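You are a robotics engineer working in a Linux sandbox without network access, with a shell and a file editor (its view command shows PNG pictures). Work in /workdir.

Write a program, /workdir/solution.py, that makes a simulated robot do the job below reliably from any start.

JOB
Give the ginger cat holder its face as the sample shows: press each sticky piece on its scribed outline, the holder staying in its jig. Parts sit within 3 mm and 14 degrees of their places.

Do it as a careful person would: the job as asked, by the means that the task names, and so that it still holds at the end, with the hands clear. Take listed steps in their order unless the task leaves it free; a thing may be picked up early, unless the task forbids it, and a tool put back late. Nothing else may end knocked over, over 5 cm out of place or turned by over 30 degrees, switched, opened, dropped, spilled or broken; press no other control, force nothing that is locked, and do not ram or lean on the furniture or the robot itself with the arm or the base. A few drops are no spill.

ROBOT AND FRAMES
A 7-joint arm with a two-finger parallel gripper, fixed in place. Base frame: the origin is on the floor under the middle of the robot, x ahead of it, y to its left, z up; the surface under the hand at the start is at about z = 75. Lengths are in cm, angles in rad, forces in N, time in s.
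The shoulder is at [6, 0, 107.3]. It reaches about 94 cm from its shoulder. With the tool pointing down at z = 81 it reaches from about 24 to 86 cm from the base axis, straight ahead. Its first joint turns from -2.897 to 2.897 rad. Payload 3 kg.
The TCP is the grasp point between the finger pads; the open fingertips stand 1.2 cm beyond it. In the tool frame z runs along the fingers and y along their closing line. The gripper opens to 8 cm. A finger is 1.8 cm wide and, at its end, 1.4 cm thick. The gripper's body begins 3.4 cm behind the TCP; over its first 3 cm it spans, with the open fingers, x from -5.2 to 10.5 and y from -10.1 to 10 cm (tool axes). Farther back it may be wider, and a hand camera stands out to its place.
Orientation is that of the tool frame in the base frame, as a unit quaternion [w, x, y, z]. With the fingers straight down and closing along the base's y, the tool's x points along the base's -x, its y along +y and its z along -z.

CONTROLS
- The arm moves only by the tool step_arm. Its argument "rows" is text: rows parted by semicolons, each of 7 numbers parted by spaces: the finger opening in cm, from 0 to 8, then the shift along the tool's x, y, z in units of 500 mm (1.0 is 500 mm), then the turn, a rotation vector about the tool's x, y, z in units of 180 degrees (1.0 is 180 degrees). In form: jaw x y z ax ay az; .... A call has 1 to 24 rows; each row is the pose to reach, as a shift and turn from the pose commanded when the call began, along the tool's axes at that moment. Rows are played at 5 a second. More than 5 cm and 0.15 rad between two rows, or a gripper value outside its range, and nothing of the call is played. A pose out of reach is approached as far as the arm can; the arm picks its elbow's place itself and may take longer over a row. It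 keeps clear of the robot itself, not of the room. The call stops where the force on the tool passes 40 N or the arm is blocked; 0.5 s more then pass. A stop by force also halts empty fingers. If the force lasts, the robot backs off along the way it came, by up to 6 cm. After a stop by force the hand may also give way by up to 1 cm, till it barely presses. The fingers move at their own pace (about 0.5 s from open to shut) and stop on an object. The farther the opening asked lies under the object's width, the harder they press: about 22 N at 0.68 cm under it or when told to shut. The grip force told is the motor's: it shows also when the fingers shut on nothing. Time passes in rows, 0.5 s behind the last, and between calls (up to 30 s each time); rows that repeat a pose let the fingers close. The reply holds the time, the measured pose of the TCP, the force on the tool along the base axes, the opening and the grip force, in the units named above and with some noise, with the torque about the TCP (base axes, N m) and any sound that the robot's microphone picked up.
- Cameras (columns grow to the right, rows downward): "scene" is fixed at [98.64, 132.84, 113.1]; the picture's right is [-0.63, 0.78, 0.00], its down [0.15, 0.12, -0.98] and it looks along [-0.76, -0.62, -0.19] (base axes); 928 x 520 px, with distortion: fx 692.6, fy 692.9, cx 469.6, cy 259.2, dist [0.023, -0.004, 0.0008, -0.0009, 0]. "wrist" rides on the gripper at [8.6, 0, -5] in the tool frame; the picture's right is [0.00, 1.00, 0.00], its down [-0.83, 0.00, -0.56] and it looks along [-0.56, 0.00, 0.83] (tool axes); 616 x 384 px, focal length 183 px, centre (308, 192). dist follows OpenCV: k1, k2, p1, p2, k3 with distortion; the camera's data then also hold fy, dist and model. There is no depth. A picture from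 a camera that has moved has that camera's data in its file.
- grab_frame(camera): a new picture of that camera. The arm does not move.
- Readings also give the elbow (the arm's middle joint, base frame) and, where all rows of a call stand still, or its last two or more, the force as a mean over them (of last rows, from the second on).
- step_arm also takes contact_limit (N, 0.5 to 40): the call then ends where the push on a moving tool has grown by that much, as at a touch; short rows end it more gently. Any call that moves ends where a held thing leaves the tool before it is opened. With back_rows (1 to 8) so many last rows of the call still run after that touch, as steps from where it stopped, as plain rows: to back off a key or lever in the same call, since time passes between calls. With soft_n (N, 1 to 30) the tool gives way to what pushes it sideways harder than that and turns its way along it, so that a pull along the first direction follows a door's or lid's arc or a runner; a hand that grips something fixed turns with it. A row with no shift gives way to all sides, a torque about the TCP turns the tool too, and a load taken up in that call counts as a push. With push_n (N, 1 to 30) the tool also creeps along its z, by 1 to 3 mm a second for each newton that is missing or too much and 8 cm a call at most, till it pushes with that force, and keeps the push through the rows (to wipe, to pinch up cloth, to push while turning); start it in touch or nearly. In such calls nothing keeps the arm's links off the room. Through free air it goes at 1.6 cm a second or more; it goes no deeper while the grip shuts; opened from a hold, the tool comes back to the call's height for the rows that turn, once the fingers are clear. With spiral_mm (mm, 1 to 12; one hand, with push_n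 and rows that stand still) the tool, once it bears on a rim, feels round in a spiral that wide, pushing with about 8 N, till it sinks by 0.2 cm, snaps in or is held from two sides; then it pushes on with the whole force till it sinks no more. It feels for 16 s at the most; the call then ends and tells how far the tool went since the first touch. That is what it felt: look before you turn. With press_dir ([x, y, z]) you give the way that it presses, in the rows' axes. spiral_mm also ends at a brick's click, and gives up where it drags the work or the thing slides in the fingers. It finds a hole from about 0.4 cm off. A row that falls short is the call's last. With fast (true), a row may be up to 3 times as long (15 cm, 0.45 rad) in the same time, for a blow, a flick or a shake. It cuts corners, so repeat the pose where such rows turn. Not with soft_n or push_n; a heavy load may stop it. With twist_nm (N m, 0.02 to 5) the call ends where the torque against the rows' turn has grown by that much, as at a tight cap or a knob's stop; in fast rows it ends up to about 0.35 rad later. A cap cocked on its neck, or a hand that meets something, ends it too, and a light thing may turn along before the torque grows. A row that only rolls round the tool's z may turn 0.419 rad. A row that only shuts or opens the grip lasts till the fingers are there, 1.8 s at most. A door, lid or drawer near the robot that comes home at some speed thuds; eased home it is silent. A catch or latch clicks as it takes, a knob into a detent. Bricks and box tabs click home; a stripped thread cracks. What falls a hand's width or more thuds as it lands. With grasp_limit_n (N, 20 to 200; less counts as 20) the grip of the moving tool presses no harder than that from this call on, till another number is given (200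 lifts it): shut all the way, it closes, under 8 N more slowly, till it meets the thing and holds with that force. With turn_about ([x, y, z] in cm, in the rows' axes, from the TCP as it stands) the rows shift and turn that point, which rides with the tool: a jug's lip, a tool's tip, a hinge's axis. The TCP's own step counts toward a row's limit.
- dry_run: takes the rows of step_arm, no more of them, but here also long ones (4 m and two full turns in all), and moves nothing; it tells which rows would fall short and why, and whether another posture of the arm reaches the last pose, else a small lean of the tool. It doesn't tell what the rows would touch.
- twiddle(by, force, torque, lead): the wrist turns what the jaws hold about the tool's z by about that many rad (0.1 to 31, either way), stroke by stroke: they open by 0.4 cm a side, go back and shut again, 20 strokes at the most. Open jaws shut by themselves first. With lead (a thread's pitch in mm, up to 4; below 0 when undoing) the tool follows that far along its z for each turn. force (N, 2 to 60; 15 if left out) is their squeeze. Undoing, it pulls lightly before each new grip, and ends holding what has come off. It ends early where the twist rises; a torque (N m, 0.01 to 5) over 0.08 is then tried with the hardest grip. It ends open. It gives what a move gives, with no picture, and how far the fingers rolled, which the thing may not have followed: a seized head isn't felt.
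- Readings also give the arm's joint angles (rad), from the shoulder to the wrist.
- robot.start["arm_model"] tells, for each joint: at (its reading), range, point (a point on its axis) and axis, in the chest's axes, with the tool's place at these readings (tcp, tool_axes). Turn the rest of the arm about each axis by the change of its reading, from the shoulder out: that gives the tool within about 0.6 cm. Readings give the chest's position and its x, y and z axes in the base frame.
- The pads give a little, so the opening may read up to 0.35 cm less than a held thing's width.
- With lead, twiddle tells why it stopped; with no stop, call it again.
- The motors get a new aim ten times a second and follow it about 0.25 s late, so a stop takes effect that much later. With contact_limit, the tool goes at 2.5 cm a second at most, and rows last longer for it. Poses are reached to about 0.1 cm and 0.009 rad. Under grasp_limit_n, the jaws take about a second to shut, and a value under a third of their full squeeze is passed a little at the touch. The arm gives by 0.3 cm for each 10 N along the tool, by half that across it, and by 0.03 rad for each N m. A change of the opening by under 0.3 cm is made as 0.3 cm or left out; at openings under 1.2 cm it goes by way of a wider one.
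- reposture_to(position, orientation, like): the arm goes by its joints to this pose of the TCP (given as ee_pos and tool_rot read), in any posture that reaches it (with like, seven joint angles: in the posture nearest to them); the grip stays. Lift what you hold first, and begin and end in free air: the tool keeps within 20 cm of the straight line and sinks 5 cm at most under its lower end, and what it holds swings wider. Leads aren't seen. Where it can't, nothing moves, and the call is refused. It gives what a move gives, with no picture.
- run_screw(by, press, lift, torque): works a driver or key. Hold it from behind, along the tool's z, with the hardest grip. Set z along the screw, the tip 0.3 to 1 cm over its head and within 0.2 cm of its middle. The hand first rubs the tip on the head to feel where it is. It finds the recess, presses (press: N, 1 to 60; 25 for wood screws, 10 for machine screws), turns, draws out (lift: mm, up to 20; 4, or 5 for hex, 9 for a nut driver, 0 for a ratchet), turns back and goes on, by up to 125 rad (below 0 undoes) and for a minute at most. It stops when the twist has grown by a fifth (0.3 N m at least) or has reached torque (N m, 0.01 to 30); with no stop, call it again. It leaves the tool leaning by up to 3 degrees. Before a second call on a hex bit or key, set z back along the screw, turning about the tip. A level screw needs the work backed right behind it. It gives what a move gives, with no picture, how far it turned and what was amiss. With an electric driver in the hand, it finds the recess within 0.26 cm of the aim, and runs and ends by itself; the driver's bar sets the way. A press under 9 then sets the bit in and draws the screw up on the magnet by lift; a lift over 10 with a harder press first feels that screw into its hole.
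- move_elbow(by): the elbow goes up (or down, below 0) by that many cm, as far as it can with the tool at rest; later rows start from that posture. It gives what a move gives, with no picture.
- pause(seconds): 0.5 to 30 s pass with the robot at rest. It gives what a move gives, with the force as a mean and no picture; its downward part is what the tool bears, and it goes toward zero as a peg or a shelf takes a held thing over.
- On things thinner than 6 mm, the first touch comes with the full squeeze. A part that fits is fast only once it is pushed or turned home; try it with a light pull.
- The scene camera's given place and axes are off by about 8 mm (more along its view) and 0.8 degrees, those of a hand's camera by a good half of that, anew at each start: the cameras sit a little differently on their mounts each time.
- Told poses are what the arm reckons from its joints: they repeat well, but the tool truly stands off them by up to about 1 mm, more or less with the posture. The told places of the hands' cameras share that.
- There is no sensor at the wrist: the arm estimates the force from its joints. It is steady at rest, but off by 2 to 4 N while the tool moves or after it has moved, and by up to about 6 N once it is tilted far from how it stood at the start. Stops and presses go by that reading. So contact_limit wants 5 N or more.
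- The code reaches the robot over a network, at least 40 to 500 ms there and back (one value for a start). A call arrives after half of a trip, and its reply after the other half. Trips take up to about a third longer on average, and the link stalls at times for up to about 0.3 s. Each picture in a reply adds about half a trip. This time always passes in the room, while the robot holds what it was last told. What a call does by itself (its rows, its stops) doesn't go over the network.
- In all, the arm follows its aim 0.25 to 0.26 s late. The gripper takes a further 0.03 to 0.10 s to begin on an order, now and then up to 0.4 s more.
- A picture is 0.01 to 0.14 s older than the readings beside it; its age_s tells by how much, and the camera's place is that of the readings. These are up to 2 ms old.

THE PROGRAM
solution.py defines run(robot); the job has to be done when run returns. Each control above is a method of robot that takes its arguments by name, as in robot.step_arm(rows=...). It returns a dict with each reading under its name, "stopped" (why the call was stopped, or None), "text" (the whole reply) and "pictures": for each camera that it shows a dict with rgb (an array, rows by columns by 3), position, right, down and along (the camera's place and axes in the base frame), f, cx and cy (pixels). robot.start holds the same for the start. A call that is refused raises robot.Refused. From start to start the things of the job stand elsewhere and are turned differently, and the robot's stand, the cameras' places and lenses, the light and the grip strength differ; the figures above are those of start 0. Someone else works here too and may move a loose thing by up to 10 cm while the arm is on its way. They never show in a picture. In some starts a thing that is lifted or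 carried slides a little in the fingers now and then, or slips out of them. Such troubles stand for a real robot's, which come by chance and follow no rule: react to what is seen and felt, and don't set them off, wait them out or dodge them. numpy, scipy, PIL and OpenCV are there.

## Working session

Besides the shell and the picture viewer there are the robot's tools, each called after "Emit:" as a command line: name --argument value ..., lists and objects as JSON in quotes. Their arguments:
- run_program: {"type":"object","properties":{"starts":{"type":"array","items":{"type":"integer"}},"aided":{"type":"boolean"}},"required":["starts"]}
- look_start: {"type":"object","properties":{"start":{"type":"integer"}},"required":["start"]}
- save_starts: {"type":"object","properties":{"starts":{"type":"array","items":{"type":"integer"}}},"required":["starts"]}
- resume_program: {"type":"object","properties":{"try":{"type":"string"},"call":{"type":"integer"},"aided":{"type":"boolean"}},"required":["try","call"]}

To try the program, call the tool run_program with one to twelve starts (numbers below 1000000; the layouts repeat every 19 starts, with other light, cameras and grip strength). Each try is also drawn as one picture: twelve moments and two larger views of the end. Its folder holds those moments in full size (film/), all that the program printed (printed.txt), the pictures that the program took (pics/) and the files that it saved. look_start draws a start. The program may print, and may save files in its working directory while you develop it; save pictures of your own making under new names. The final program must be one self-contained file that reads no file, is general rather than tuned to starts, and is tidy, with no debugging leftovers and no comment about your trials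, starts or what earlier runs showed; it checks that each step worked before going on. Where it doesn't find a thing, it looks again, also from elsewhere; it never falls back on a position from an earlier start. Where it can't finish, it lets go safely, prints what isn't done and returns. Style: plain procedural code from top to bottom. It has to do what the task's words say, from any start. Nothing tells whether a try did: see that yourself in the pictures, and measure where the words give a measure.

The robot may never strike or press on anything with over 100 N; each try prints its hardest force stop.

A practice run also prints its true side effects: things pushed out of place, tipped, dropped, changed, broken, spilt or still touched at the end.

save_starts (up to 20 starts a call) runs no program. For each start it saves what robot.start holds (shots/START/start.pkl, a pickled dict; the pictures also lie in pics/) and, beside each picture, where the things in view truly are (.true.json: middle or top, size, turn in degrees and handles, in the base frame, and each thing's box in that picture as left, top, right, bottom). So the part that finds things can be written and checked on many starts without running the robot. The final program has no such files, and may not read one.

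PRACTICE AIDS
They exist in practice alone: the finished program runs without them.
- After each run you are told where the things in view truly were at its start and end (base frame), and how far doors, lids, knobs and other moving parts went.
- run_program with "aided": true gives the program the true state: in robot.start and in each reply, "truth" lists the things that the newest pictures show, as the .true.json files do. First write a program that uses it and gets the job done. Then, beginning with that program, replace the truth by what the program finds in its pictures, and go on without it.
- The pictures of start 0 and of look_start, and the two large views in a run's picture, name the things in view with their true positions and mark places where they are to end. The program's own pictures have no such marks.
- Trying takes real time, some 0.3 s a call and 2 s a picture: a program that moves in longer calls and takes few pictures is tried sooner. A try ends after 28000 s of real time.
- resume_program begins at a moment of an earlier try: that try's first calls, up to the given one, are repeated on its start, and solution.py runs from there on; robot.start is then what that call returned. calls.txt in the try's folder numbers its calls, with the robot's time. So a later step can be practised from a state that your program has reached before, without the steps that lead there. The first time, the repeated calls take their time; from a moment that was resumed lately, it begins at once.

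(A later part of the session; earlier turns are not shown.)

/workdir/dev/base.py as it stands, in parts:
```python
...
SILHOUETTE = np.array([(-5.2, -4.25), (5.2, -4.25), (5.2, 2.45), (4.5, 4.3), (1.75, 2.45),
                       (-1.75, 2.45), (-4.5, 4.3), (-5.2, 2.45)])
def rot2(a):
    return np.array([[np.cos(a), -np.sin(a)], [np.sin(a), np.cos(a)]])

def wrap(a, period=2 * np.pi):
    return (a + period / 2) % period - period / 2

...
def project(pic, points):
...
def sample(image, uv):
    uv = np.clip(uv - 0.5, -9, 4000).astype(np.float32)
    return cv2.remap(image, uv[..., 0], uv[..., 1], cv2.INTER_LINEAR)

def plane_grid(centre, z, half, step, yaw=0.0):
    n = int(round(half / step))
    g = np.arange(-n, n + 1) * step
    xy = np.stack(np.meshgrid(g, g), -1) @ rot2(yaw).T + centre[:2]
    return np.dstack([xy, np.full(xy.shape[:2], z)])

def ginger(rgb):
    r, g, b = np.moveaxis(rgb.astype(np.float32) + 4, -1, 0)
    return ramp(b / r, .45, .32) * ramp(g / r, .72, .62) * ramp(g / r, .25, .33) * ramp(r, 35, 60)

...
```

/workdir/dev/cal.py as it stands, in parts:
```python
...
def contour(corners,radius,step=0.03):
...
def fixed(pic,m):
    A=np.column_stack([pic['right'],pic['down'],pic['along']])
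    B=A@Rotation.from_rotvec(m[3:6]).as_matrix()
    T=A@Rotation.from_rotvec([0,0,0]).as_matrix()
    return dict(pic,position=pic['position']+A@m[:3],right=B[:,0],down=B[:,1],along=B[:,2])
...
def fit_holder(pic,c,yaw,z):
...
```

```bash
cd /workdir
cat > dev/vis.py <<'E'
import sys,pickle,glob,time
sys.path.insert(0,'dev')
from cal import *
THICK=0.3
SHAPES = {'eye': ([(0, 0)], 0.65),
 'ear': ([(-.766,-.40),(.766,-.40),(0,.80)], .095),
 'nose': ([(-.395,.197),(0,-.394),(.395,.197)], .21),
 'whisker': ([(-1.17,0),(1.17,0)], .225)}
PERIOD={'eye':np.radians(6),'ear':2*np.pi/3,'nose':2*np.pi/3,'whisker':np.pi}
HUES={'ear':(.38,.05),'nose':(.42,-.1),'eye':(-.22,-.55)}
RIMS={k:contour(*v,step=.06) for k,v in SHAPES.items()}
def likeness(pic,kind):
    if kind not in pic:
        r,g,b=np.moveaxis(np.log(cv2.GaussianBlur(pic['rgb'].astype(np.float32),(0,0),.6)+8),-1,0)
        u,v=r-g,b-g
        if kind=='whisker':
            pic[kind]=2*g-3*abs(v+.3)-3*np.maximum(abs(u-.03)-.08,0)
        else:
            a,b=HUES[kind]
            pic[kind]=np.clip((a*u+b*v-abs(a*v-b*u))/(a*a+b*b),0,1)
    return pic[kind]
def rim_contrast(pic,kind,pose,width):
    P,N=RIMS[kind];T=rot2(pose[3]).T;P=P@T+pose[:2];N=N@T
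    facing=np.sum((pic['position'][:2]-P)*N,1)>0
    inner=np.c_[P-width*N,np.full(len(P),pose[2]+THICK)]
    outer=np.c_[P+width*N,pose[2]+THICK*~facing]
    a,b=sample(likeness(pic,kind),project(pic,np.array([inner,outer])))
    return a-b
def quality(pic,kind,pose):
    c=np.minimum(rim_contrast(pic,kind,pose,.14),1)
    parts=np.sort([s.mean() for s in np.array_split(c,12)])
    return parts[:4].mean()
def spot(pic,kind,centre,z,half,count=8):
    step=.1;pad=18
    grid=plane_grid(centre,z+THICK/2,half+pad*step,step)
    image=cv2.GaussianBlur(sample(likeness(pic,kind),project(pic,grid)),(0,0),.6)
    n=len(image)-2*pad
    P,N=RIMS[kind];pick=np.linspace(0,len(P),14,endpoint=False).astype(int)
    if kind=='whisker': pick=np.unique(np.r_[pick,P[:,0].argmax(),P[:,0].argmin()])
    best=np.full((n,n),-9.);turn=np.zeros((n,n))
    for yaw in np.arange(0,PERIOD[kind]-1e-6,np.radians(7.5)):
        cuts=[np.int32(np.round((P[pick]+w*N[pick])@rot2(yaw).T/step))+pad for w in(-.17,.22)]
        c=np.minimum([image[j:j+n,i:i+n]-image[l:l+n,k:k+n] for (i,j),(k,l) in zip(*cuts)],1)
        score=(c.mean(0)+c.min(0))/2
        turn[score>best]=yaw;best=np.maximum(best,score)
    out=[]
    for _ in range(count):
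        j,i=np.unravel_index(best.argmax(),best.shape)
        if best[j,i]<.1: break
        out.append((best[j,i],np.array([*grid[j+pad,i+pad,:2],z,turn[j,i]])))
        cv2.circle(best,(int(i),int(j)),8,-9,-1)
    return out
def fit_piece(pics,kind,pose,free):
    free=np.array(free,float)
    for width in(.14,.07):
        cost=lambda v:-sum(rim_contrast(p,kind,pose+v@free,width).mean() for p in pics)
        n=len(free)
        r=minimize(cost,np.zeros(n),method='Nelder-Mead',options=dict(initial_simplex=np.vstack([np.zeros(n),np.eye(n)*width*.7]),xatol=2e-3,fatol=1e-3))
        pose=pose+r.x@free
    return pose,-r.fun/len(pics)
def kind_of(t):
    k=[k for k in SHAPES if t['name'].startswith(k) or t['name'].endswith(k)]
    return k[0] if k else None
def true_pose(t,off):
    k=kind_of(t);a=np.radians(t['yaw'])
    return np.array([*(t['centre'][:2]+off+rot2(a)@[0,{'ear':-.2,'nose':.1}.get(k,0)]),t['centre'][2]-.2,a])
if __name__=='__main__':
  for s in(0,3,7,13):
    d=f'runs/004_start{s}'
    log=pickle.load(open(d+'/log.pkl','rb'));m,c,yaw=pickle.load(open(d+'/cal.pkl','rb'))
    H=[t for l in log for t in l['truth'] if t['name']=='ginger cat holder'][0];off=c-H['centre'][:2]
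    L={l['tag']:l for l in log};pics=[fixed(L[t]['pic'],m) for t in('r1','r0')]
    T=[t for t in L['r1']['truth'] if kind_of(t)]
    print(d)
    for kind in SHAPES:
        t0=time.time();found=spot(pics[0],kind,c+rot2(yaw)@[15,0],76.4,20);print(' ',kind,'%.1fs'%(time.time()-t0),np.array([f[0] for f in found]))
        for sc,pose in found:
            tr=[true_pose(t,off) for t in T if kind_of(t)==kind];tr=min(tr,key=lambda t:np.linalg.norm(t[:2]-pose[:2]))
            if np.linalg.norm(tr[:2]-pose[:2])>1: print('     false',round(sc,2),(pose[:2]-c)@rot2(yaw),[round(quality(p,kind,pose),2) for p in pics]);continue
            pose[3]=tr[3]+wrap(pose[3]-tr[3],PERIOD[kind])
            q,v=fit_piece(pics,kind,pose,np.eye(4));e=q-tr;e[3]=np.degrees(e[3])
            alt=[fit_piece(pics[:1],kind,q+[0,0,0,k*PERIOD[kind]],np.eye(4)[[0,1,3]])[1] for k in range(3)] if kind in('ear','nose') else []
            print('     ',e,'%.2f'%v,np.array([quality(p,kind,q) for p in pics]),np.array(alt))
E
python3 dev/vis.py
```

```text
runs/004_start0
  eye 0.0s [0.651 0.554]
      [-0.064 -0.041 -0.127 10.21 ] 0.66 [0.602 0.882] []
      [ 0.001 -0.042 -0.128  4.786] 0.58 [0.463 0.558] []
  ear 0.1s [0.65  0.607 0.176]
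      [ 0.038 -0.132  0.057  0.539] 0.45 [0.51  0.383] [0.549 0.538 0.536]
      [-0.065 -0.082 -0.127  0.344] 0.46 [0.462 0.673] [0.487 0.48  0.477]
     false 0.18 [15.662  9.203] [np.float32(0.06), np.float32(0.07)]
  nose 0.1s [0.759 0.219 0.165 0.132 0.131 0.126 0.126 0.125]
      [-0.025 -0.112 -0.113  0.61 ] 0.62 [0.67  0.864] [0.591 0.637 0.635]
     false 0.22 [13.482  4.494] [np.float32(0.15), np.float32(0.11)]
     false 0.17 [17.984  3.912] [np.float32(0.03), np.float32(0.03)]
     false 0.13 [18.381  4.614] [np.float32(0.01), np.float32(0.01)]
     false 0.13 [18.784  3.816] [np.float32(0.01), np.float32(-0.02)]
     false 0.13 [-4.216  3.921] [np.float32(-0.02), np.float32(0.02)]
     false 0.13 [4.085 3.555] [np.float32(0.02), np.float32(0.01)]
     false 0.13 [2.689 2.649] [np.float32(0.01), np.float32(0.04)]
  whisker 0.1s [1.    1.    0.96  0.676 0.617 0.479 0.469 0.467]
      [-0.036 -0.066  0.163 -0.449] 1.35 [1. 1.] []
      [ 0.047 -0.064  0.226 -0.24 ] 1.30 [1. 1.] []
      [-0.094 -0.079  0.073 -0.1  ] 1.20 [0.998 1.   ] []
     false 0.68 [0.488 2.84 ] [np.float32(0.6), np.float32(-0.47)]
      [-0.089 -0.004  0.034 -0.074] 1.27 [0.574 0.794] []
     false 0.48 [ 7.403 -0.631] [np.float32(-0.06), np.float32(0.33)]
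     false 0.47 [ 7.411 -2.731] [np.float32(0.03), np.float32(0.49)]
     false 0.47 [ 6.713 -3.234] [np.float32(-0.07), np.float32(0.04)]
runs/004_start3
  eye 0.0s [0.555 0.455 0.102]
      [-0.057  0.016 -0.203  9.206] 0.55 [0.506 0.784] []
      [-0.025 -0.075 -0.124 -2.162] 0.47 [0.369 0.418] []
      [-0.024 -0.069 -0.116 12.303] 0.47 [0.391 0.424] []
  ear 0.1s [0.629 0.582]
      [ 0.103 -0.105  0.025  0.861] 0.39 [0.337 0.267] [0.44  0.438 0.436]
      [-0.052 -0.052 -0.019  0.892] 0.40 [0.542 0.627] [0.438 0.432 0.431]
  nose 0.1s [0.59  0.166 0.158 0.15  0.138 0.128 0.128 0.12 ]
      [-0.052  0.032 -0.132  3.153] 0.48 [0.468 0.758] [0.455 0.495 0.493]
     false 0.17 [14.194  3.799] [np.float32(0.0), np.float32(-0.01)]
     false 0.16 [13.693  4.498] [np.float32(0.03), np.float32(0.01)]
     false 0.15 [18.194  3.805] [np.float32(0.04), np.float32(0.01)]
     false 0.14 [18.994  3.906] [np.float32(-0.0), np.float32(-0.01)]
     false 0.13 [18.493  4.605] [np.float32(0.02), np.float32(0.0)]
     false 0.13 [-4.006  3.872] [np.float32(0.0), np.float32(0.06)]
     false 0.12 [3.595 3.183] [np.float32(0.04), np.float32(-0.02)]
  whisker 0.1s [1.    1.    0.886 0.645 0.617 0.527 0.428 0.427]
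      [ 0.108 -0.057  0.256 -0.082] 0.98 [1.    0.999] []
      [ 0.029 -0.038  0.248  0.041] 0.98 [1. 1.] []
      [-0.051 -0.016  0.129 -0.14 ] 0.89 [0.85  0.893] []
     false 0.64 [0.596 2.878] [np.float32(0.45), np.float32(-0.48)]
      [ 0.01   0.    -0.035  0.246] 3.21 [0.577 0.96 ] []
     false 0.53 [ 3.11  -6.718] [np.float32(-0.88), np.float32(-0.28)]
     false 0.43 [6.798 1.188] [np.float32(0.21), np.float32(-0.01)]
     false 0.43 [ 1.609 -5.92 ] [np.float32(-0.26), np.float32(-0.22)]
runs/004_start7
  eye 0.0s [0.577 0.537]
      [ 0.    -0.021 -0.145 11.917] 0.67 [0.562 0.973] []
      [ 0.009 -0.145 -0.066  4.019] 0.58 [0.45  0.607] []
  ear 0.1s [0.758 0.529 0.178]
      [-0.005 -0.13   0.015 -0.597] 0.46 [0.492 0.367] [0.554 0.544 0.533]
      [-0.062  0.037 -0.17   0.46 ] 0.44 [0.421 0.675] [0.426 0.417 0.424]
     false 0.18 [16.583 10.119] [np.float32(0.06), np.float32(0.04)]
  nose 0.1s [0.762 0.199 0.137 0.132 0.116 0.111 0.11  0.106]
      [ 0.002 -0.123 -0.089  1.486] 0.60 [0.623 0.841] [0.569 0.601 0.594]
     false 0.2 [14.27  5.23] [np.float32(-0.0), np.float32(-0.01)]
     false 0.14 [14.055  6.006] [np.float32(0.0), np.float32(0.01)]
     false 0.13 [18.516  4.682] [np.float32(0.02), np.float32(-0.0)]
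     false 0.12 [ 5.317 -1.102] [np.float32(-0.02), np.float32(-0.02)]
     false 0.11 [ 5.392 -2.021] [np.float32(-0.0), np.float32(-0.02)]
     false 0.11 [5.447 1.585] [np.float32(0.0), np.float32(-0.01)]
     false 0.11 [ 5.822 -3.433] [np.float32(0.01), np.float32(0.02)]
  whisker 0.1s [1.    1.    1.    0.686 0.648 0.57  0.498 0.489]
      [-0.114  0.035  0.137 -0.784] 1.20 [0.998 1.   ] []
      [-0.008 -0.014  0.159 -0.654] 1.32 [1. 1.] []
      [-0.023 -0.071  0.173 -0.622] 1.25 [1. 1.] []
     false 0.69 [0.562 2.908] [np.float32(0.32), np.float32(-0.15)]
      [-0.065  0.032  0.012 -0.356] 1.30 [0.603 0.791] []
     false 0.57 [-6.299  3.515] [np.float32(-0.7), np.float32(-0.17)]
     false 0.5 [ 2.581 -6.134] [np.float32(-1.22), np.float32(-0.24)]
     false 0.49 [5.852 6.113] [np.float32(-0.05), np.float32(0.14)]
runs/004_start13
  eye 0.0s [0.565 0.484]
      [-0.13  -0.098  0.001  8.804] 0.49 [0.466 0.363] []
      [-0.083  0.    -0.171 -0.336] 0.54 [0.34  0.701] []
  ear 0.1s [0.58  0.566 0.123]
      [-0.067 -0.04   0.029  2.337] 0.40 [0.5   0.384] [0.461 0.448 0.458]
      [-0.024  0.051 -0.069 -0.122] 0.43 [0.555 0.646] [0.452 0.434 0.449]
     false 0.12 [15.983 11.501] [np.float32(0.01), np.float32(0.0)]
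  nose 0.1s [0.665 0.255 0.25  0.234 0.152 0.145 0.141 0.108]
      [-0.116 -0.013 -0.038  0.229] 0.54 [0.524 0.819] [0.475 0.496 0.493]
     false 0.26 [18.791  6.305] [np.float32(0.19), np.float32(0.09)]
     false 0.25 [14.291  6.299] [np.float32(0.09), np.float32(0.04)]
     false 0.23 [13.89   6.998] [np.float32(0.03), np.float32(0.01)]
     false 0.15 [13.391  6.298] [np.float32(0.06), np.float32(0.02)]
     false 0.15 [-4.306  3.972] [np.float32(-0.0), np.float32(0.01)]
     false 0.14 [4.494 3.985] [np.float32(0.05), np.float32(-0.06)]
     false 0.11 [3.495 3.183] [np.float32(0.02), np.float32(0.0)]
  whisker 0.1s [1.    0.885 0.795 0.456 0.455 0.444 0.435 0.424]
      [-0.102 -0.001  0.219 -0.395] 0.86 [1.    0.981] []
      [-0.158 -0.103  0.281 -0.388] 0.93 [1.    0.982] []
      [-0.064  0.08   0.209 -0.293] 0.81 [0.652 0.676] []
      [-0.123  0.227 -0.054  4.552] 2.59 [-0.039  0.368] []
     false 0.45 [ 7.4   -0.111] [np.float32(-0.12), np.float32(-0.11)]
     false 0.44 [6.598 1.188] [np.float32(0.07), np.float32(0.3)]
     false 0.43 [ 7.402 -1.711] [np.float32(-0.01), np.float32(-0.34)]
     false 0.42 [6.6   0.088] [np.float32(0.13), np.float32(0.31)]
```

```bash
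cd /workdir && python3 - <<'E'
s=open('dev/vis.py').read()
s=s.replace("inner=np.c_[P-width*N,np.full(len(P),pose[2]+THICK)]","inner=np.c_[P-width*N,pose[2]+THICK*~facing]")
open('dev/vis.py','w').write(s)
E
python3 dev/vis.py | grep -v false | cut -c1-110 | head -30
cat > dev/t2.py <<'E'
import sys
sys.path.insert(0,'dev')
from vis import *
log=pickle.load(open('runs/006_start0/log.pkl','rb'));m,c,yaw=pickle.load(open('runs/004_start0/cal.pkl','rb'))
plan={2:('nose',0,-1.28,0),3:('eye',-1.8,.69,0),4:('eye',1.8,.69,0),5:('whisker',-2.8,-2.815,14),6:('whisker',2.8,-2.815,-14),7:('whisker',-3,-1.115,-10),8:('whisker',3,-1.115,10)}
for l in log:
    if not l['tag'].endswith(('over','low','off','end')): continue
    pic=fixed(l['pic'],m);v,s=fit_holder(pic,c,yaw,76.2)
    H=[t for t in l['truth'] if t['name']=='ginger cat holder'][0]
    o='%6s H %s %.2f %s |'%(l['tag'],np.round(v*[1,1,57.3,1]-[7.2,60.8,0,0],2),s,H['centre'][:2])
    i=9 if l['tag']=='end' else int(l['tag'][0])
    for j,(k,x,y,a) in plan.items():
        if j<i or j==i and l['tag'].endswith('off'):
            q,val=fit_piece([pic],k,np.array([7.2+x,60.8+y,76.2,np.radians(a)]),np.eye(4)[[0,1,3]])
            o+=' %5.2f %5.2f %3.0f q%.1f|'%(q[0]-7.2-x,q[1]-60.8-y,0 if k=='eye' else np.degrees(q[3])-a,quality(pic,k,q))
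    print(o)
print([(t['centre'][:2],t['yaw']) for t in log[-1]['truth'] if kind_of(t)])
E
python3 dev/t2.py
```

```text
runs/004_start0
  eye 0.0s [0.651 0.554]
      [-0.067 -0.056 -0.014  4.399] 0.57 [0.615 0.926] []
      [-0.009 -0.046  0.009  5.42 ] 0.46 [0.619 0.704] []
  ear 0.1s [0.65  0.607 0.176]
      [ 0.034 -0.123  0.178  0.276] 0.40 [0.682 0.497] [0.479 0.46  0.462]
      [-0.059 -0.089  0.032  1.352] 0.44 [0.629 0.693] [0.433 0.421 0.417]
  nose 0.1s [0.759 0.219 0.165 0.132 0.131 0.126 0.126 0.125]
      [-0.037 -0.11  -0.001  0.891] 0.48 [0.583 0.829] [0.405 0.42  0.419]
  whisker 0.1s [1.    1.    0.96  0.676 0.617 0.479 0.469 0.467]
      [-0.047 -0.064  0.166 -0.282] 1.26 [1. 1.] []
      [ 0.021 -0.054  0.222 -0.249] 1.04 [1. 1.] []
      [-0.095 -0.086  0.114 -0.056] 1.19 [0.997 1.   ] []
      [-0.083 -0.01   0.093  0.134] 1.15 [0.564 0.793] []
runs/004_start3
  eye 0.0s [0.555 0.455 0.102]
      [-0.058  0.025 -0.113  9.383] 0.46 [0.503 0.834] []
      [-0.026 -0.064 -0.004  7.308] 0.38 [0.531 0.541] []
      [-0.036 -0.048 -0.027  8.467] 0.38 [0.53 0.55] []
  ear 0.1s [0.629 0.582]
      [ 0.078 -0.102  0.108  0.478] 0.33 [0.485 0.356] [0.365 0.359 0.351]
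      [-0.046 -0.05   0.094  0.456] 0.37 [0.61  0.644] [0.375 0.361 0.364]
  nose 0.1s [0.59  0.166 0.158 0.15  0.138 0.128 0.128 0.12 ]
      [-0.062  0.035 -0.078  5.25 ] 0.35 [0.397 0.684] [0.276 0.3   0.298]
  whisker 0.1s [1.    1.    0.886 0.645 0.617 0.527 0.428 0.427]
      [ 0.079 -0.062  0.273  0.171] 0.83 [1.    0.996] []
      [ 0.022 -0.036  0.292 -0.087] 0.93 [1. 1.] []
      [-0.042 -0.009  0.147 -0.211] 0.86 [0.874 0.942] []
      [0.009 0.008 0.062 0.188] 3.06 [0.559 0.953] []
runs/004_start7
0hover H [ 0.15  0.24 -0.92  1.01] 0.20 [7.2, 61.0] |
 0over H [-0.07  0.14 -0.73  1.01] 0.66 [7.2, 61.0] |
  0low H [-0.05  0.23 -0.83  1.  ] 0.57 [7.2, 61.0] |
  0off H [-0.11  0.21 -0.75  1.01] 0.66 [7.2, 61.0] |
1hover H [-0.07  0.31 -1.8   1.02] 0.16 [7.1, 61.0] |
 1over H [-0.05  0.21 -0.43  1.01] 0.43 [7.1, 61.0] |
  1low H [-0.03  0.21 -1.04  1.  ] 0.40 [7.1, 61.0] |
  1off H [-0.05  0.19 -0.58  1.  ] 0.44 [7.1, 61.0] |Traceback (most recent call last):
  File "/workdir/dev/t2.py", line 9, in <module>
    H=[t for t in l['truth'] if t['name']=='ginger cat holder'][0]
      ~~~~~~~~~~~~~~~~~~~~~~~~~~~~~~~~~~~~~~~~~~~~~~~~~~~~~~~~~^^^
IndexError: list index out of range
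```

```bash
cd /workdir && sed -i "s/H=\[t for t in l\['truth'\] if t\['name'\]=='ginger cat holder'\]\[0\]/H=([t for t in l['truth'] if t['name']=='ginger cat holder']+[dict(centre=[])])[0]/; s/if not l\['tag'\].endswith(('over','low','off','end')): continue/if not l['tag'].endswith(('over','off','end')) or 'hover' in l['tag'] or l['tag'][0] in '01': continue/" dev/t2.py && python3 dev/t2.py
```

```text
 2over H [-0.08  0.13 -0.29  1.  ] 0.54 [7.1, 61.0] |
  2off H [-0.11  0.07 -0.54  1.  ] 0.55 [7.1, 60.9] | -0.37  0.09   1 q0.7|
 3over H [-0.06  0.08 -0.49  1.  ] 0.67 [7.2, 60.9] | -0.31  0.13  -0 q0.8|
  3off H [-0.02  0.13 -0.73  1.  ] 0.64 [7.2, 60.9] | -0.29  0.17  -1 q0.8| -0.19  0.19   0 q0.9|
 4over H [-0.02  0.2  -0.52  1.01] 0.49 [7.2, 61.0] | -0.36  0.19   2 q0.5| -0.26  0.19   0 q-0.1|
  4off H [-0.07  0.2  -0.59  1.01] 0.44 [7.2, 61.0] |  0.40 -0.05  35 q0.0| -0.33  0.21   0 q0.0| -0.12  0.07   0 q1.0|
 5over H [-0.02  0.15 -0.55  1.  ] 0.68 [7.2, 61.0] | -0.27  0.23   2 q0.7| -0.17  0.22   0 q1.0|  0.01  0.14   0 q1.0|
  5off H [ 0.    0.08 -0.3   1.  ] 0.69 [7.2, 60.9] | -0.25  0.12   0 q0.7| -0.17  0.13   0 q1.0|  0.03  0.04   0 q1.0| -0.01  0.02   1 q1.0|
 6over H [0.14 0.11 0.1  1.  ] 0.43 [7.2, 61.0] |  0.15  0.16 -11 q0.0| -0.07  0.15   0 q0.0|  0.01  0.17   0 q0.8| -0.58 -0.16  32 q-0.2|
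  6off H [ 0.11  0.22 -0.77  1.  ] 0.34 [7.2, 61.0] |  0.14 -0.05  40 q0.0| -0.24  0.27   0 q-0.0|  0.00  0.21   0 q0.8| -0.60  0.33  16 q-0.4|  0.03  0.03   0 q1.0|
 7over H [-0.03  0.18 -0.93  1.  ] 0.66 [7.2, 61.0] | -0.27  0.22   1 q0.8| -0.18  0.26   0 q0.9|  0.03  0.15   0 q1.0| -0.14  0.17   1 q1.0| -0.02  0.03  -1 q1.0|
  7off H [-0.    0.1  -0.41  0.99] 0.72 [7.3, 60.9] | -0.24  0.16   3 q0.7| -0.15  0.17   0 q0.9|  0.05  0.10   0 q1.0|  0.05  0.11   0 q1.0|  0.04 -0.01   0 q1.0|  0.06  0.04  -1 q1.0|
 8over H [-0.02  0.12 -0.12  0.99] 0.71 [7.3, 60.9] | -0.19  0.16   1 q0.7| -0.10  0.18   0 q1.0|  0.09  0.13   0 q1.0|  0.14  0.08   1 q1.0|  0.16  0.02  -0 q1.0|  0.11  0.10  -1 q1.0|
  8off H [ 0.02  0.1  -0.34  0.99] 0.76 [7.3, 60.9] | -0.16  0.13   1 q0.8| -0.05  0.15   0 q1.0|  0.13  0.07   0 q1.0|  0.17  0.05   1 q1.0|  0.14 -0.02  -0 q1.0|  0.15  0.07  -1 q1.0|  0.05  0.10   1 q1.0|
   end H [ 0.09  0.06 -0.16  1.  ] 0.69 [7.3, 60.9] | -0.19  0.13   1 q0.7| -0.10  0.13   0 q1.0|  0.09  0.06   0 q1.0|  0.06 -0.01  -1 q1.0|  0.10 -0.11   0 q1.0|  0.04  0.01  -1 q1.0| -0.03  0.03   1 q1.0|
[([7.1, 59.5], 1.0), ([5.3, 61.6], -15.0), ([9.1, 61.6], 16.0), ([26.5, 64.5], 83.0), ([25.5, 65.1], -7.0), ([4.6, 58.0], -166.0), ([10.1, 57.9], 166.0), ([4.3, 59.7], 169.0), ([10.2, 59.8], 11.0)]
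```

```bash
cd /workdir && cat > dev/t3.py <<'E'
import sys
sys.path.insert(0,'dev')
from vis import *
out=[]
for s in(0,7):
    d=f'runs/004_start{s}'
    log=pickle.load(open(d+'/log.pkl','rb'));m,c,yaw=pickle.load(open(d+'/cal.pkl','rb'))
    pics=[fixed(l['pic'],m) for l in log if l['tag'][0]=='c']
    g=plane_grid(c,76.2,6,.0125,yaw)
    im=np.uint8(np.median([sample(p['rgb'],project(p,g)) for p in pics],0))
    cv2.polylines(im,[np.int32((SILHOUETTE/.0125+480)*16)],True,(0,0,255),1,cv2.LINE_AA,4)
    out.append(im[::-1][80:-80])
cv2.imwrite('pics/a.png',np.hstack(out)[...,::-1])
E
python3 dev/t3.py
```

```text
(no output)
```

View /workdir/pics/a.png

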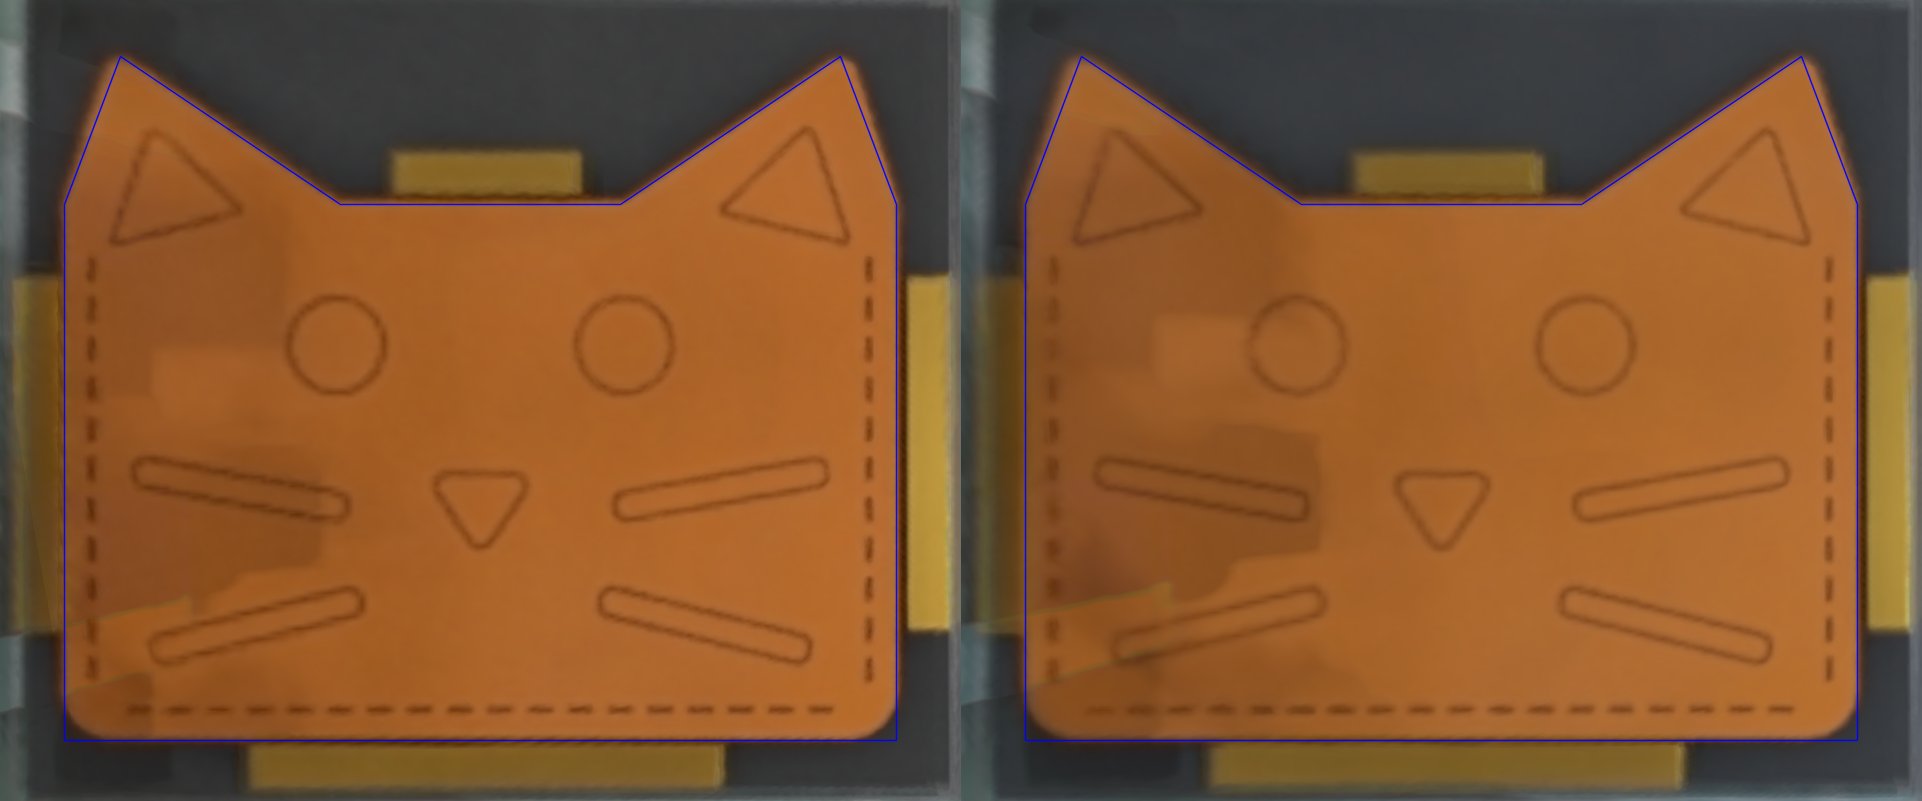

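```bash
cd /workdir && cat > dev/t4.py <<'E'
import sys
sys.path.insert(0,'dev')
from vis import *
def marks(pic):
    smooth=cv2.GaussianBlur(pic['rgb'],(0,0),.6)
    closed=cv2.morphologyEx(smooth,cv2.MORPH_CLOSE,np.ones((5,5),np.uint8))
    depth=np.log(closed[...,0]+np.float32(8))-np.log(smooth[...,0]+np.float32(8))
    ground=cv2.erode(ginger(closed),np.ones((3,3),np.uint8))
    return np.minimum(depth,.2)*ground,ground
def track(pic,T,c,yaw,z):
    dark,ground=marks(pic);step=.04
    n=len(T)//2
    best=None
    for a in yaw+np.radians([-2,0,2]):
        im=sample(dark,project(pic,plane_grid(c,z,n*step+.8,step,a)))
        s=cv2.matchTemplate(im,T,cv2.TM_CCORR);j,i=np.unravel_index(s.argmax(),s.shape)
        if best is None or s[j,i]>best[0]: best=(s[j,i],np.array([*(c+rot2(a)@(np.array([i,j])-len(s)//2)*step),a]))
    j,i=np.nonzero(T>.3*T.max());P=(np.c_[i,j]-n)*step;w=T[j,i]
    def cost(v):
        return -(sample(dark,project(pic,np.c_[P@rot2(v[2]).T+v[:2],np.full(len(P),z)][None]))[0]@w)/w.sum()
    x0=best[1];r=minimize(cost,x0,method='Nelder-Mead',options=dict(initial_simplex=np.vstack([x0,x0+np.diag([.03,.03,.01])]),xatol=1e-3,fatol=1e-5))
    g=project(pic,plane_grid(r.x[:2],z,n*step,step,r.x[2]));seen=sample(ground,g)>.5
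    return r.x,np.corrcoef(sample(dark,g)[seen],T[seen])[0,1],seen.mean()
def learn(pics,c,yaw):
    g=plane_grid(c,76.2,5.2,.04,yaw)
    T=np.median([sample(marks(p)[0],project(p,g)) for p in pics],0).astype('f4')
    return T-cv2.GaussianBlur(T,(0,0),6)
ims=[]
for s in(3,13,0):
    d=f'runs/004_start{s}'
    log=pickle.load(open(d+'/log.pkl','rb'));m,c,yaw=pickle.load(open(d+'/cal.pkl','rb'))
    pics=[fixed(l['pic'],m) for l in log if l['tag'][0]=='c'];T=learn(pics,c,yaw);ims.append(T[::-1])
    for l in log[1:]:
        v,sc,se=track(fixed(l['pic'],m),T,c+[.3,-.2],yaw+.01,76.2);print(s,l['tag'],(v-[*c,yaw])*[1,1,57.3],'%.2f %.2f'%(sc,se))
log=pickle.load(open('runs/006_start0/log.pkl','rb'))
plan={2:('nose',0,-1.28,0),3:('eye',-1.8,.69,0),4:('eye',1.8,.69,0),5:('whisker',-2.8,-2.815,14),6:('whisker',2.8,-2.815,-14),7:('whisker',-3,-1.115,-10),8:('whisker',3,-1.115,10)}
for l in log:
    if not l['tag'].endswith(('over','off','end','low')) or 'hover' in l['tag'] or l['tag'][0] in '01': continue
    pic=fixed(l['pic'],m);t0=time.time();v,s,se=track(pic,T,c,yaw,76.2)
    o='%6s H %s %.2f %.2f %.1fs|'%(l['tag'],np.round(v*[1,1,57.3]-[7.2,60.8,0],2),s,se,time.time()-t0)
    i=9 if l['tag']=='end' else int(l['tag'][0])
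    for j,(k,x,y,a) in plan.items():
        if j<i or j==i and l['tag'].endswith('off'):
            e=np.array([*(v[:2]+rot2(v[2])@[x,y]),76.2,v[2]+np.radians(a)])
            q,val=fit_piece([pic],k,e,np.eye(4)[[0,1,3]])
            o+=' %5.2f %5.2f %3.0f|'%(*(q-e)[:2],0 if k=='eye' else np.degrees(q[3]-e[3])) if quality(pic,k,q)>.4 else ' '*16+'|'
    print(o)
cv2.imwrite('pics/a.png',np.uint8(np.clip(np.hstack(ims)*1500+60,0,255)))
E
python3 dev/t4.py
```

```text
3 c0 [ 0.002  0.006 -0.01 ] 0.63 0.66
3 c1 [-0.014 -0.011 -0.027] 0.82 0.66
3 c2 [ 0.014  0.004 -0.02 ] 0.86 0.65
3 c3 [0.001 0.004 0.042] 0.88 0.67
3 c4 [ 0.002 -0.004  0.04 ] 0.86 0.61
3 c5 [-0.001  0.006  0.073] 0.64 0.64
3 r0 [-0.047  0.014  0.153] 0.25 0.63
3 r1 [0.013 0.032 0.016] 0.74 0.59
3 r2 [ 0.364  0.595 -1.073] 0.26 0.01
13 c0 [ 0.012  0.026 -0.021] 0.62 0.66
13 c1 [-0.004 -0.004  0.01 ] 0.76 0.67
13 c2 [ 0.008 -0.011 -0.014] 0.84 0.66
13 c3 [0.001 0.001 0.004] 0.86 0.67
13 c4 [-0.003 -0.002 -0.057] 0.84 0.59
13 c5 [-0.014  0.011  0.023] 0.70 0.65
13 r0 [-0.016  0.039 -0.04 ] 0.25 0.64
13 r1 [0.008 0.116 0.036] 0.60 0.66
13 r2 [-0.001  0.055  0.258] 0.87 0.04
0 c0 [-0.016 -0.013  0.085] 0.76 0.66
0 c1 [-0.005  0.01  -0.04 ] 0.87 0.66
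0 c2 [-0.002  0.014  0.011] 0.90 0.65
0 c3 [ 0.007 -0.008 -0.013] 0.91 0.66
0 c4 [-0.004 -0.001 -0.021] 0.90 0.60
0 c5 [ 0.006 -0.017 -0.002] 0.78 0.64
0 r0 [-0.042  0.014  0.006] 0.48 0.62
0 r1 [-0.097  0.044 -0.074] 0.81 0.61
0 r2 [-0.09   0.02   0.631] 0.92 0.02
 2over H [-0.13  0.14 -0.54] 0.87 0.57 0.0s|
  2low H [-0.12  0.17 -0.59] 0.84 0.41 0.0s|
  2off H [-0.14  0.06 -0.63] 0.85 0.49 0.0s| -0.22  0.04   2|
 3over H [-0.08  0.08 -0.5 ] 0.87 0.65 0.0s| -0.22  0.05   1|
  3low H [-0.07  0.12 -0.52] 0.86 0.52 0.0s| -0.24  0.07   0|
  3off H [-0.06  0.11 -0.55] 0.89 0.56 0.0s| -0.22  0.06  -0| -0.14  0.06   0|
 4over H [-0.08  0.16 -0.48] 0.82 0.42 0.0s| -0.27  0.03   2|                |
  4low H [-0.05  0.14 -0.51] 0.83 0.33 0.0s|                |                |
  4off H [-0.12  0.12 -0.53] 0.83 0.37 0.0s|                |                | -0.00 -0.04   0|
 5over H [-0.02  0.16 -0.47] 0.88 0.61 0.0s| -0.23  0.06   3| -0.15  0.04   0|  0.03 -0.00   0|
  5low H [-0.02  0.18 -0.48] 0.84 0.54 0.0s| -0.25  0.07   0| -0.18  0.06   0|  0.02 -0.01   0|
  5off H [-0.01  0.06 -0.28] 0.87 0.57 0.0s| -0.24  0.06   1| -0.17  0.06   0|  0.03 -0.00   0|  0.04 -0.05   1|
 6over H [ 0.01  0.17 -0.59] 0.73 0.35 0.0s|                |                | -0.01  0.01   0|                |
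  6low H [ 0.01  0.18 -0.47] 0.80 0.25 0.0s|                |                |  0.03  0.00   0|                |
  6off H [-0.    0.2  -0.67] 0.76 0.27 0.0s|                |                | -0.00  0.02   0|                |  0.05 -0.14   1|
 7over H [-0.02  0.17 -0.54] 0.80 0.56 0.0s| -0.24  0.05   1| -0.17  0.07   0|  0.04  0.00   0| -0.08 -0.02   1|  0.02 -0.12  -0|
  7low H [-0.01  0.18 -0.45] 0.72 0.51 0.0s| -0.29  0.07   2| -0.21  0.10   0|  0.01  0.02   0|  0.09  0.05  -1|  0.01 -0.13  -0|
  7off H [0.01 0.1  0.09] 0.78 0.52 0.0s| -0.25  0.05   2| -0.17  0.07   0|  0.04  0.00   0|  0.11  0.03  -0|  0.03 -0.12   0|  0.05 -0.06  -1|
 8over H [0.03 0.13 0.05] 0.72 0.52 0.0s| -0.21  0.04   0| -0.13  0.05   0|  0.06  0.00   0|  0.10 -0.04   1|  0.13 -0.11  -0|  0.08 -0.03  -1|
  8low H [0.05 0.15 0.02] 0.72 0.49 0.0s| -0.23  0.05   1| -0.13  0.05   0|  0.04 -0.01   0|  0.12 -0.04   1|  0.05 -0.09   0|  0.09 -0.03  -1|
  8off H [ 0.07  0.09 -0.16] 0.72 0.51 0.0s| -0.22  0.04   0| -0.12  0.05   0|  0.06 -0.01   0|  0.11 -0.04   1|  0.09 -0.10   0|  0.08 -0.03  -1| -0.02  0.02   1|
   end H [ 0.06  0.07 -0.26] 0.76 0.51 0.0s| -0.24  0.05   1| -0.17  0.05   0|  0.03 -0.01   0|  0.01 -0.10  -0|  0.04 -0.17   0| -0.01 -0.07  -1| -0.09 -0.03   1|
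```

```bash
cd /workdir && cat > dev/t5.py <<'E'
import sys
sys.path.insert(0,'dev')
from vis import *
m,c,yaw=pickle.load(open('runs/004_start0/cal.pkl','rb'))
log=pickle.load(open('runs/006_start0/log.pkl','rb'));L={l['tag']:l for l in log}
off=np.mean([(l['pic']['position']-l['R']@[8.6,0,-5]-l['p']) for l in log],0);print(off)
K={2:'nose',3:'eye',4:'eye',5:'whisker',6:'whisker',7:'whisker',8:'whisker'}
for i,k in K.items():
    g=L[f'{i}shut'];dz=76.4-g['p'][2]
    for tag in('hover','down','shut','over','low','off'):
        l=L[f'{i}{tag}'];pic=fixed(l['pic'],m);R=l['R'];psi=np.arctan2(R[1,0],R[0,0])
        ref=l if tag in('over','low','shut','down') else g if tag=='hover' else L[f'{i}low']
        z={'hover':76.4,'down':76.4,'off':76.2}.get(tag,l['p'][2]+dz)
        k0={7:1.1,8:1.58}.get(i,0);ky={2:.1}.get(i,0)
        e=np.array([*(ref['p'][:2]+off[:2]+rot2(psi)@[k0,ky]),z,psi])
        ax=np.array([[np.cos(psi),np.sin(psi),0,0]])
        xs=np.arange(-.8,.8,.02);sc=[rim_contrast(pic,k,e+x*ax[0],.08).mean() for x in xs]
        x=xs[np.argmax(sc)]
        q,v=fit_piece([pic],k,e+x*ax[0],np.eye(4)[[0,1,3]])
        print(i,k,'%5s scan %.2f'%(tag,x),'fit',(q-e)[:2]@rot2(psi),'%.0f'%np.degrees(q[3]-e[3]),'v %.2f q %.2f'%(v,quality(pic,k,q)))
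E
python3 dev/t5.py
```

```text
[-0.034  0.092 -0.01 ]
2 nose hover scan -0.08 fit [-0.268 -0.313] -0 v 0.63 q 0.86
2 nose  down scan -0.08 fit [-0.292 -0.318] -3 v 0.70 q 0.90
2 nose  shut scan -0.30 fit [-0.309  0.011] -7 v 0.58 q 0.82
2 nose  over scan -0.30 fit [-0.317 -0.041] -4 v 0.58 q 0.71
2 nose   low scan -0.22 fit [-0.217 -0.03 ] -2 v 0.51 q 0.62
2 nose   off scan -0.42 fit [-0.429 -0.015] 1 v 0.52 q 0.66
3 eye hover scan -0.20 fit [-0.194  0.033] 3 v 0.56 q 0.80
3 eye  down scan -0.16 fit [-0.177  0.072] -1 v 0.63 q 0.81
3 eye  shut scan -0.14 fit [-0.13   0.004] -6 v 0.62 q 0.85
3 eye  over scan -0.20 fit [-0.211 -0.036] 10 v 0.71 q 0.92
3 eye   low scan -0.14 fit [-0.148  0.012] 1 v 0.70 q 0.94
3 eye   off scan -0.16 fit [-0.161 -0.027] 4 v 0.76 q 0.94
4 eye hover scan -0.22 fit [-0.222  0.06 ] -1 v 0.52 q 0.71
4 eye  down scan -0.16 fit [-0.145  0.037] 3 v 0.54 q 0.67
4 eye  shut scan -0.08 fit [-0.083  0.05 ] 4 v 0.55 q 0.69
4 eye  over scan -0.08 fit [-0.074  0.032] 6 v 0.65 q 0.68
4 eye   low scan 0.02 fit [0.002 0.063] 3 v 0.64 q 0.89
4 eye   off scan -0.14 fit [-0.141  0.036] 4 v 0.77 q 0.95
5 whisker hover scan 0.10 fit [ 0.088 -0.017] 0 v 0.72 q 0.80
5 whisker  down scan 0.16 fit [ 0.186 -0.093] 5 v 0.29 q -0.07
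5 whisker  shut scan -0.80 fit [-2.498  0.028] -1 v 1.40 q 0.65
5 whisker  over scan 0.14 fit [0.148 0.008] -3 v 1.15 q 0.11
5 whisker   low scan 0.70 fit [ 0.705 -0.005] 0 v 1.48 q 0.10
5 whisker   off scan 0.18 fit [ 0.023 -0.114] 1 v 1.90 q 1.00
6 whisker hover scan 0.12 fit [ 0.112 -0.086] 1 v 0.76 q 0.85
6 whisker  down scan 0.18 fit [ 0.177 -0.136] 3 v 0.23 q -0.09
6 whisker  shut scan -0.80 fit [-2.494  0.003] -2 v 1.41 q 0.67
6 whisker  over scan 0.76 fit [0.786 0.012] -0 v 1.60 q 0.41
6 whisker   low scan 0.12 fit [ 0.131 -0.076] 0 v 1.82 q 0.99
6 whisker   off scan 0.10 fit [ 0.118 -0.024] 0 v 1.99 q 1.00
7 whisker hover scan 0.22 fit [ 0.153 -0.219] 1 v 0.74 q 0.68
7 whisker  down scan 0.78 fit [ 0.528 -0.687] 32 v 0.21 q 0.01
7 whisker  shut scan -0.80 fit [-1.953 -0.01 ] -0 v 1.65 q 0.47
7 whisker  over scan 0.78 fit [ 1.142 -0.029] -2 v 1.31 q 0.33
7 whisker   low scan 0.10 fit [ 0.084 -0.036] 0 v 1.98 q 0.82
7 whisker   off scan 0.08 fit [ 0.078 -0.131] -1 v 2.39 q 1.00
8 whisker hover scan 0.04 fit [0.02  0.047] 1 v 0.88 q 0.87
8 whisker  down scan 0.48 fit [0.382 0.05 ] 3 v 0.80 q 0.14
8 whisker  shut scan 0.54 fit [0.529 0.008] 0 v 0.82 q -0.00
8 whisker  over scan -0.80 fit [-2.278  0.059] -1 v 2.18 q 0.45
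8 whisker   low scan 0.22 fit [0.218 0.003] 2 v 2.77 q 0.61
8 whisker   off scan 0.04 fit [0.03  0.008] 1 v 2.43 q 1.00
```

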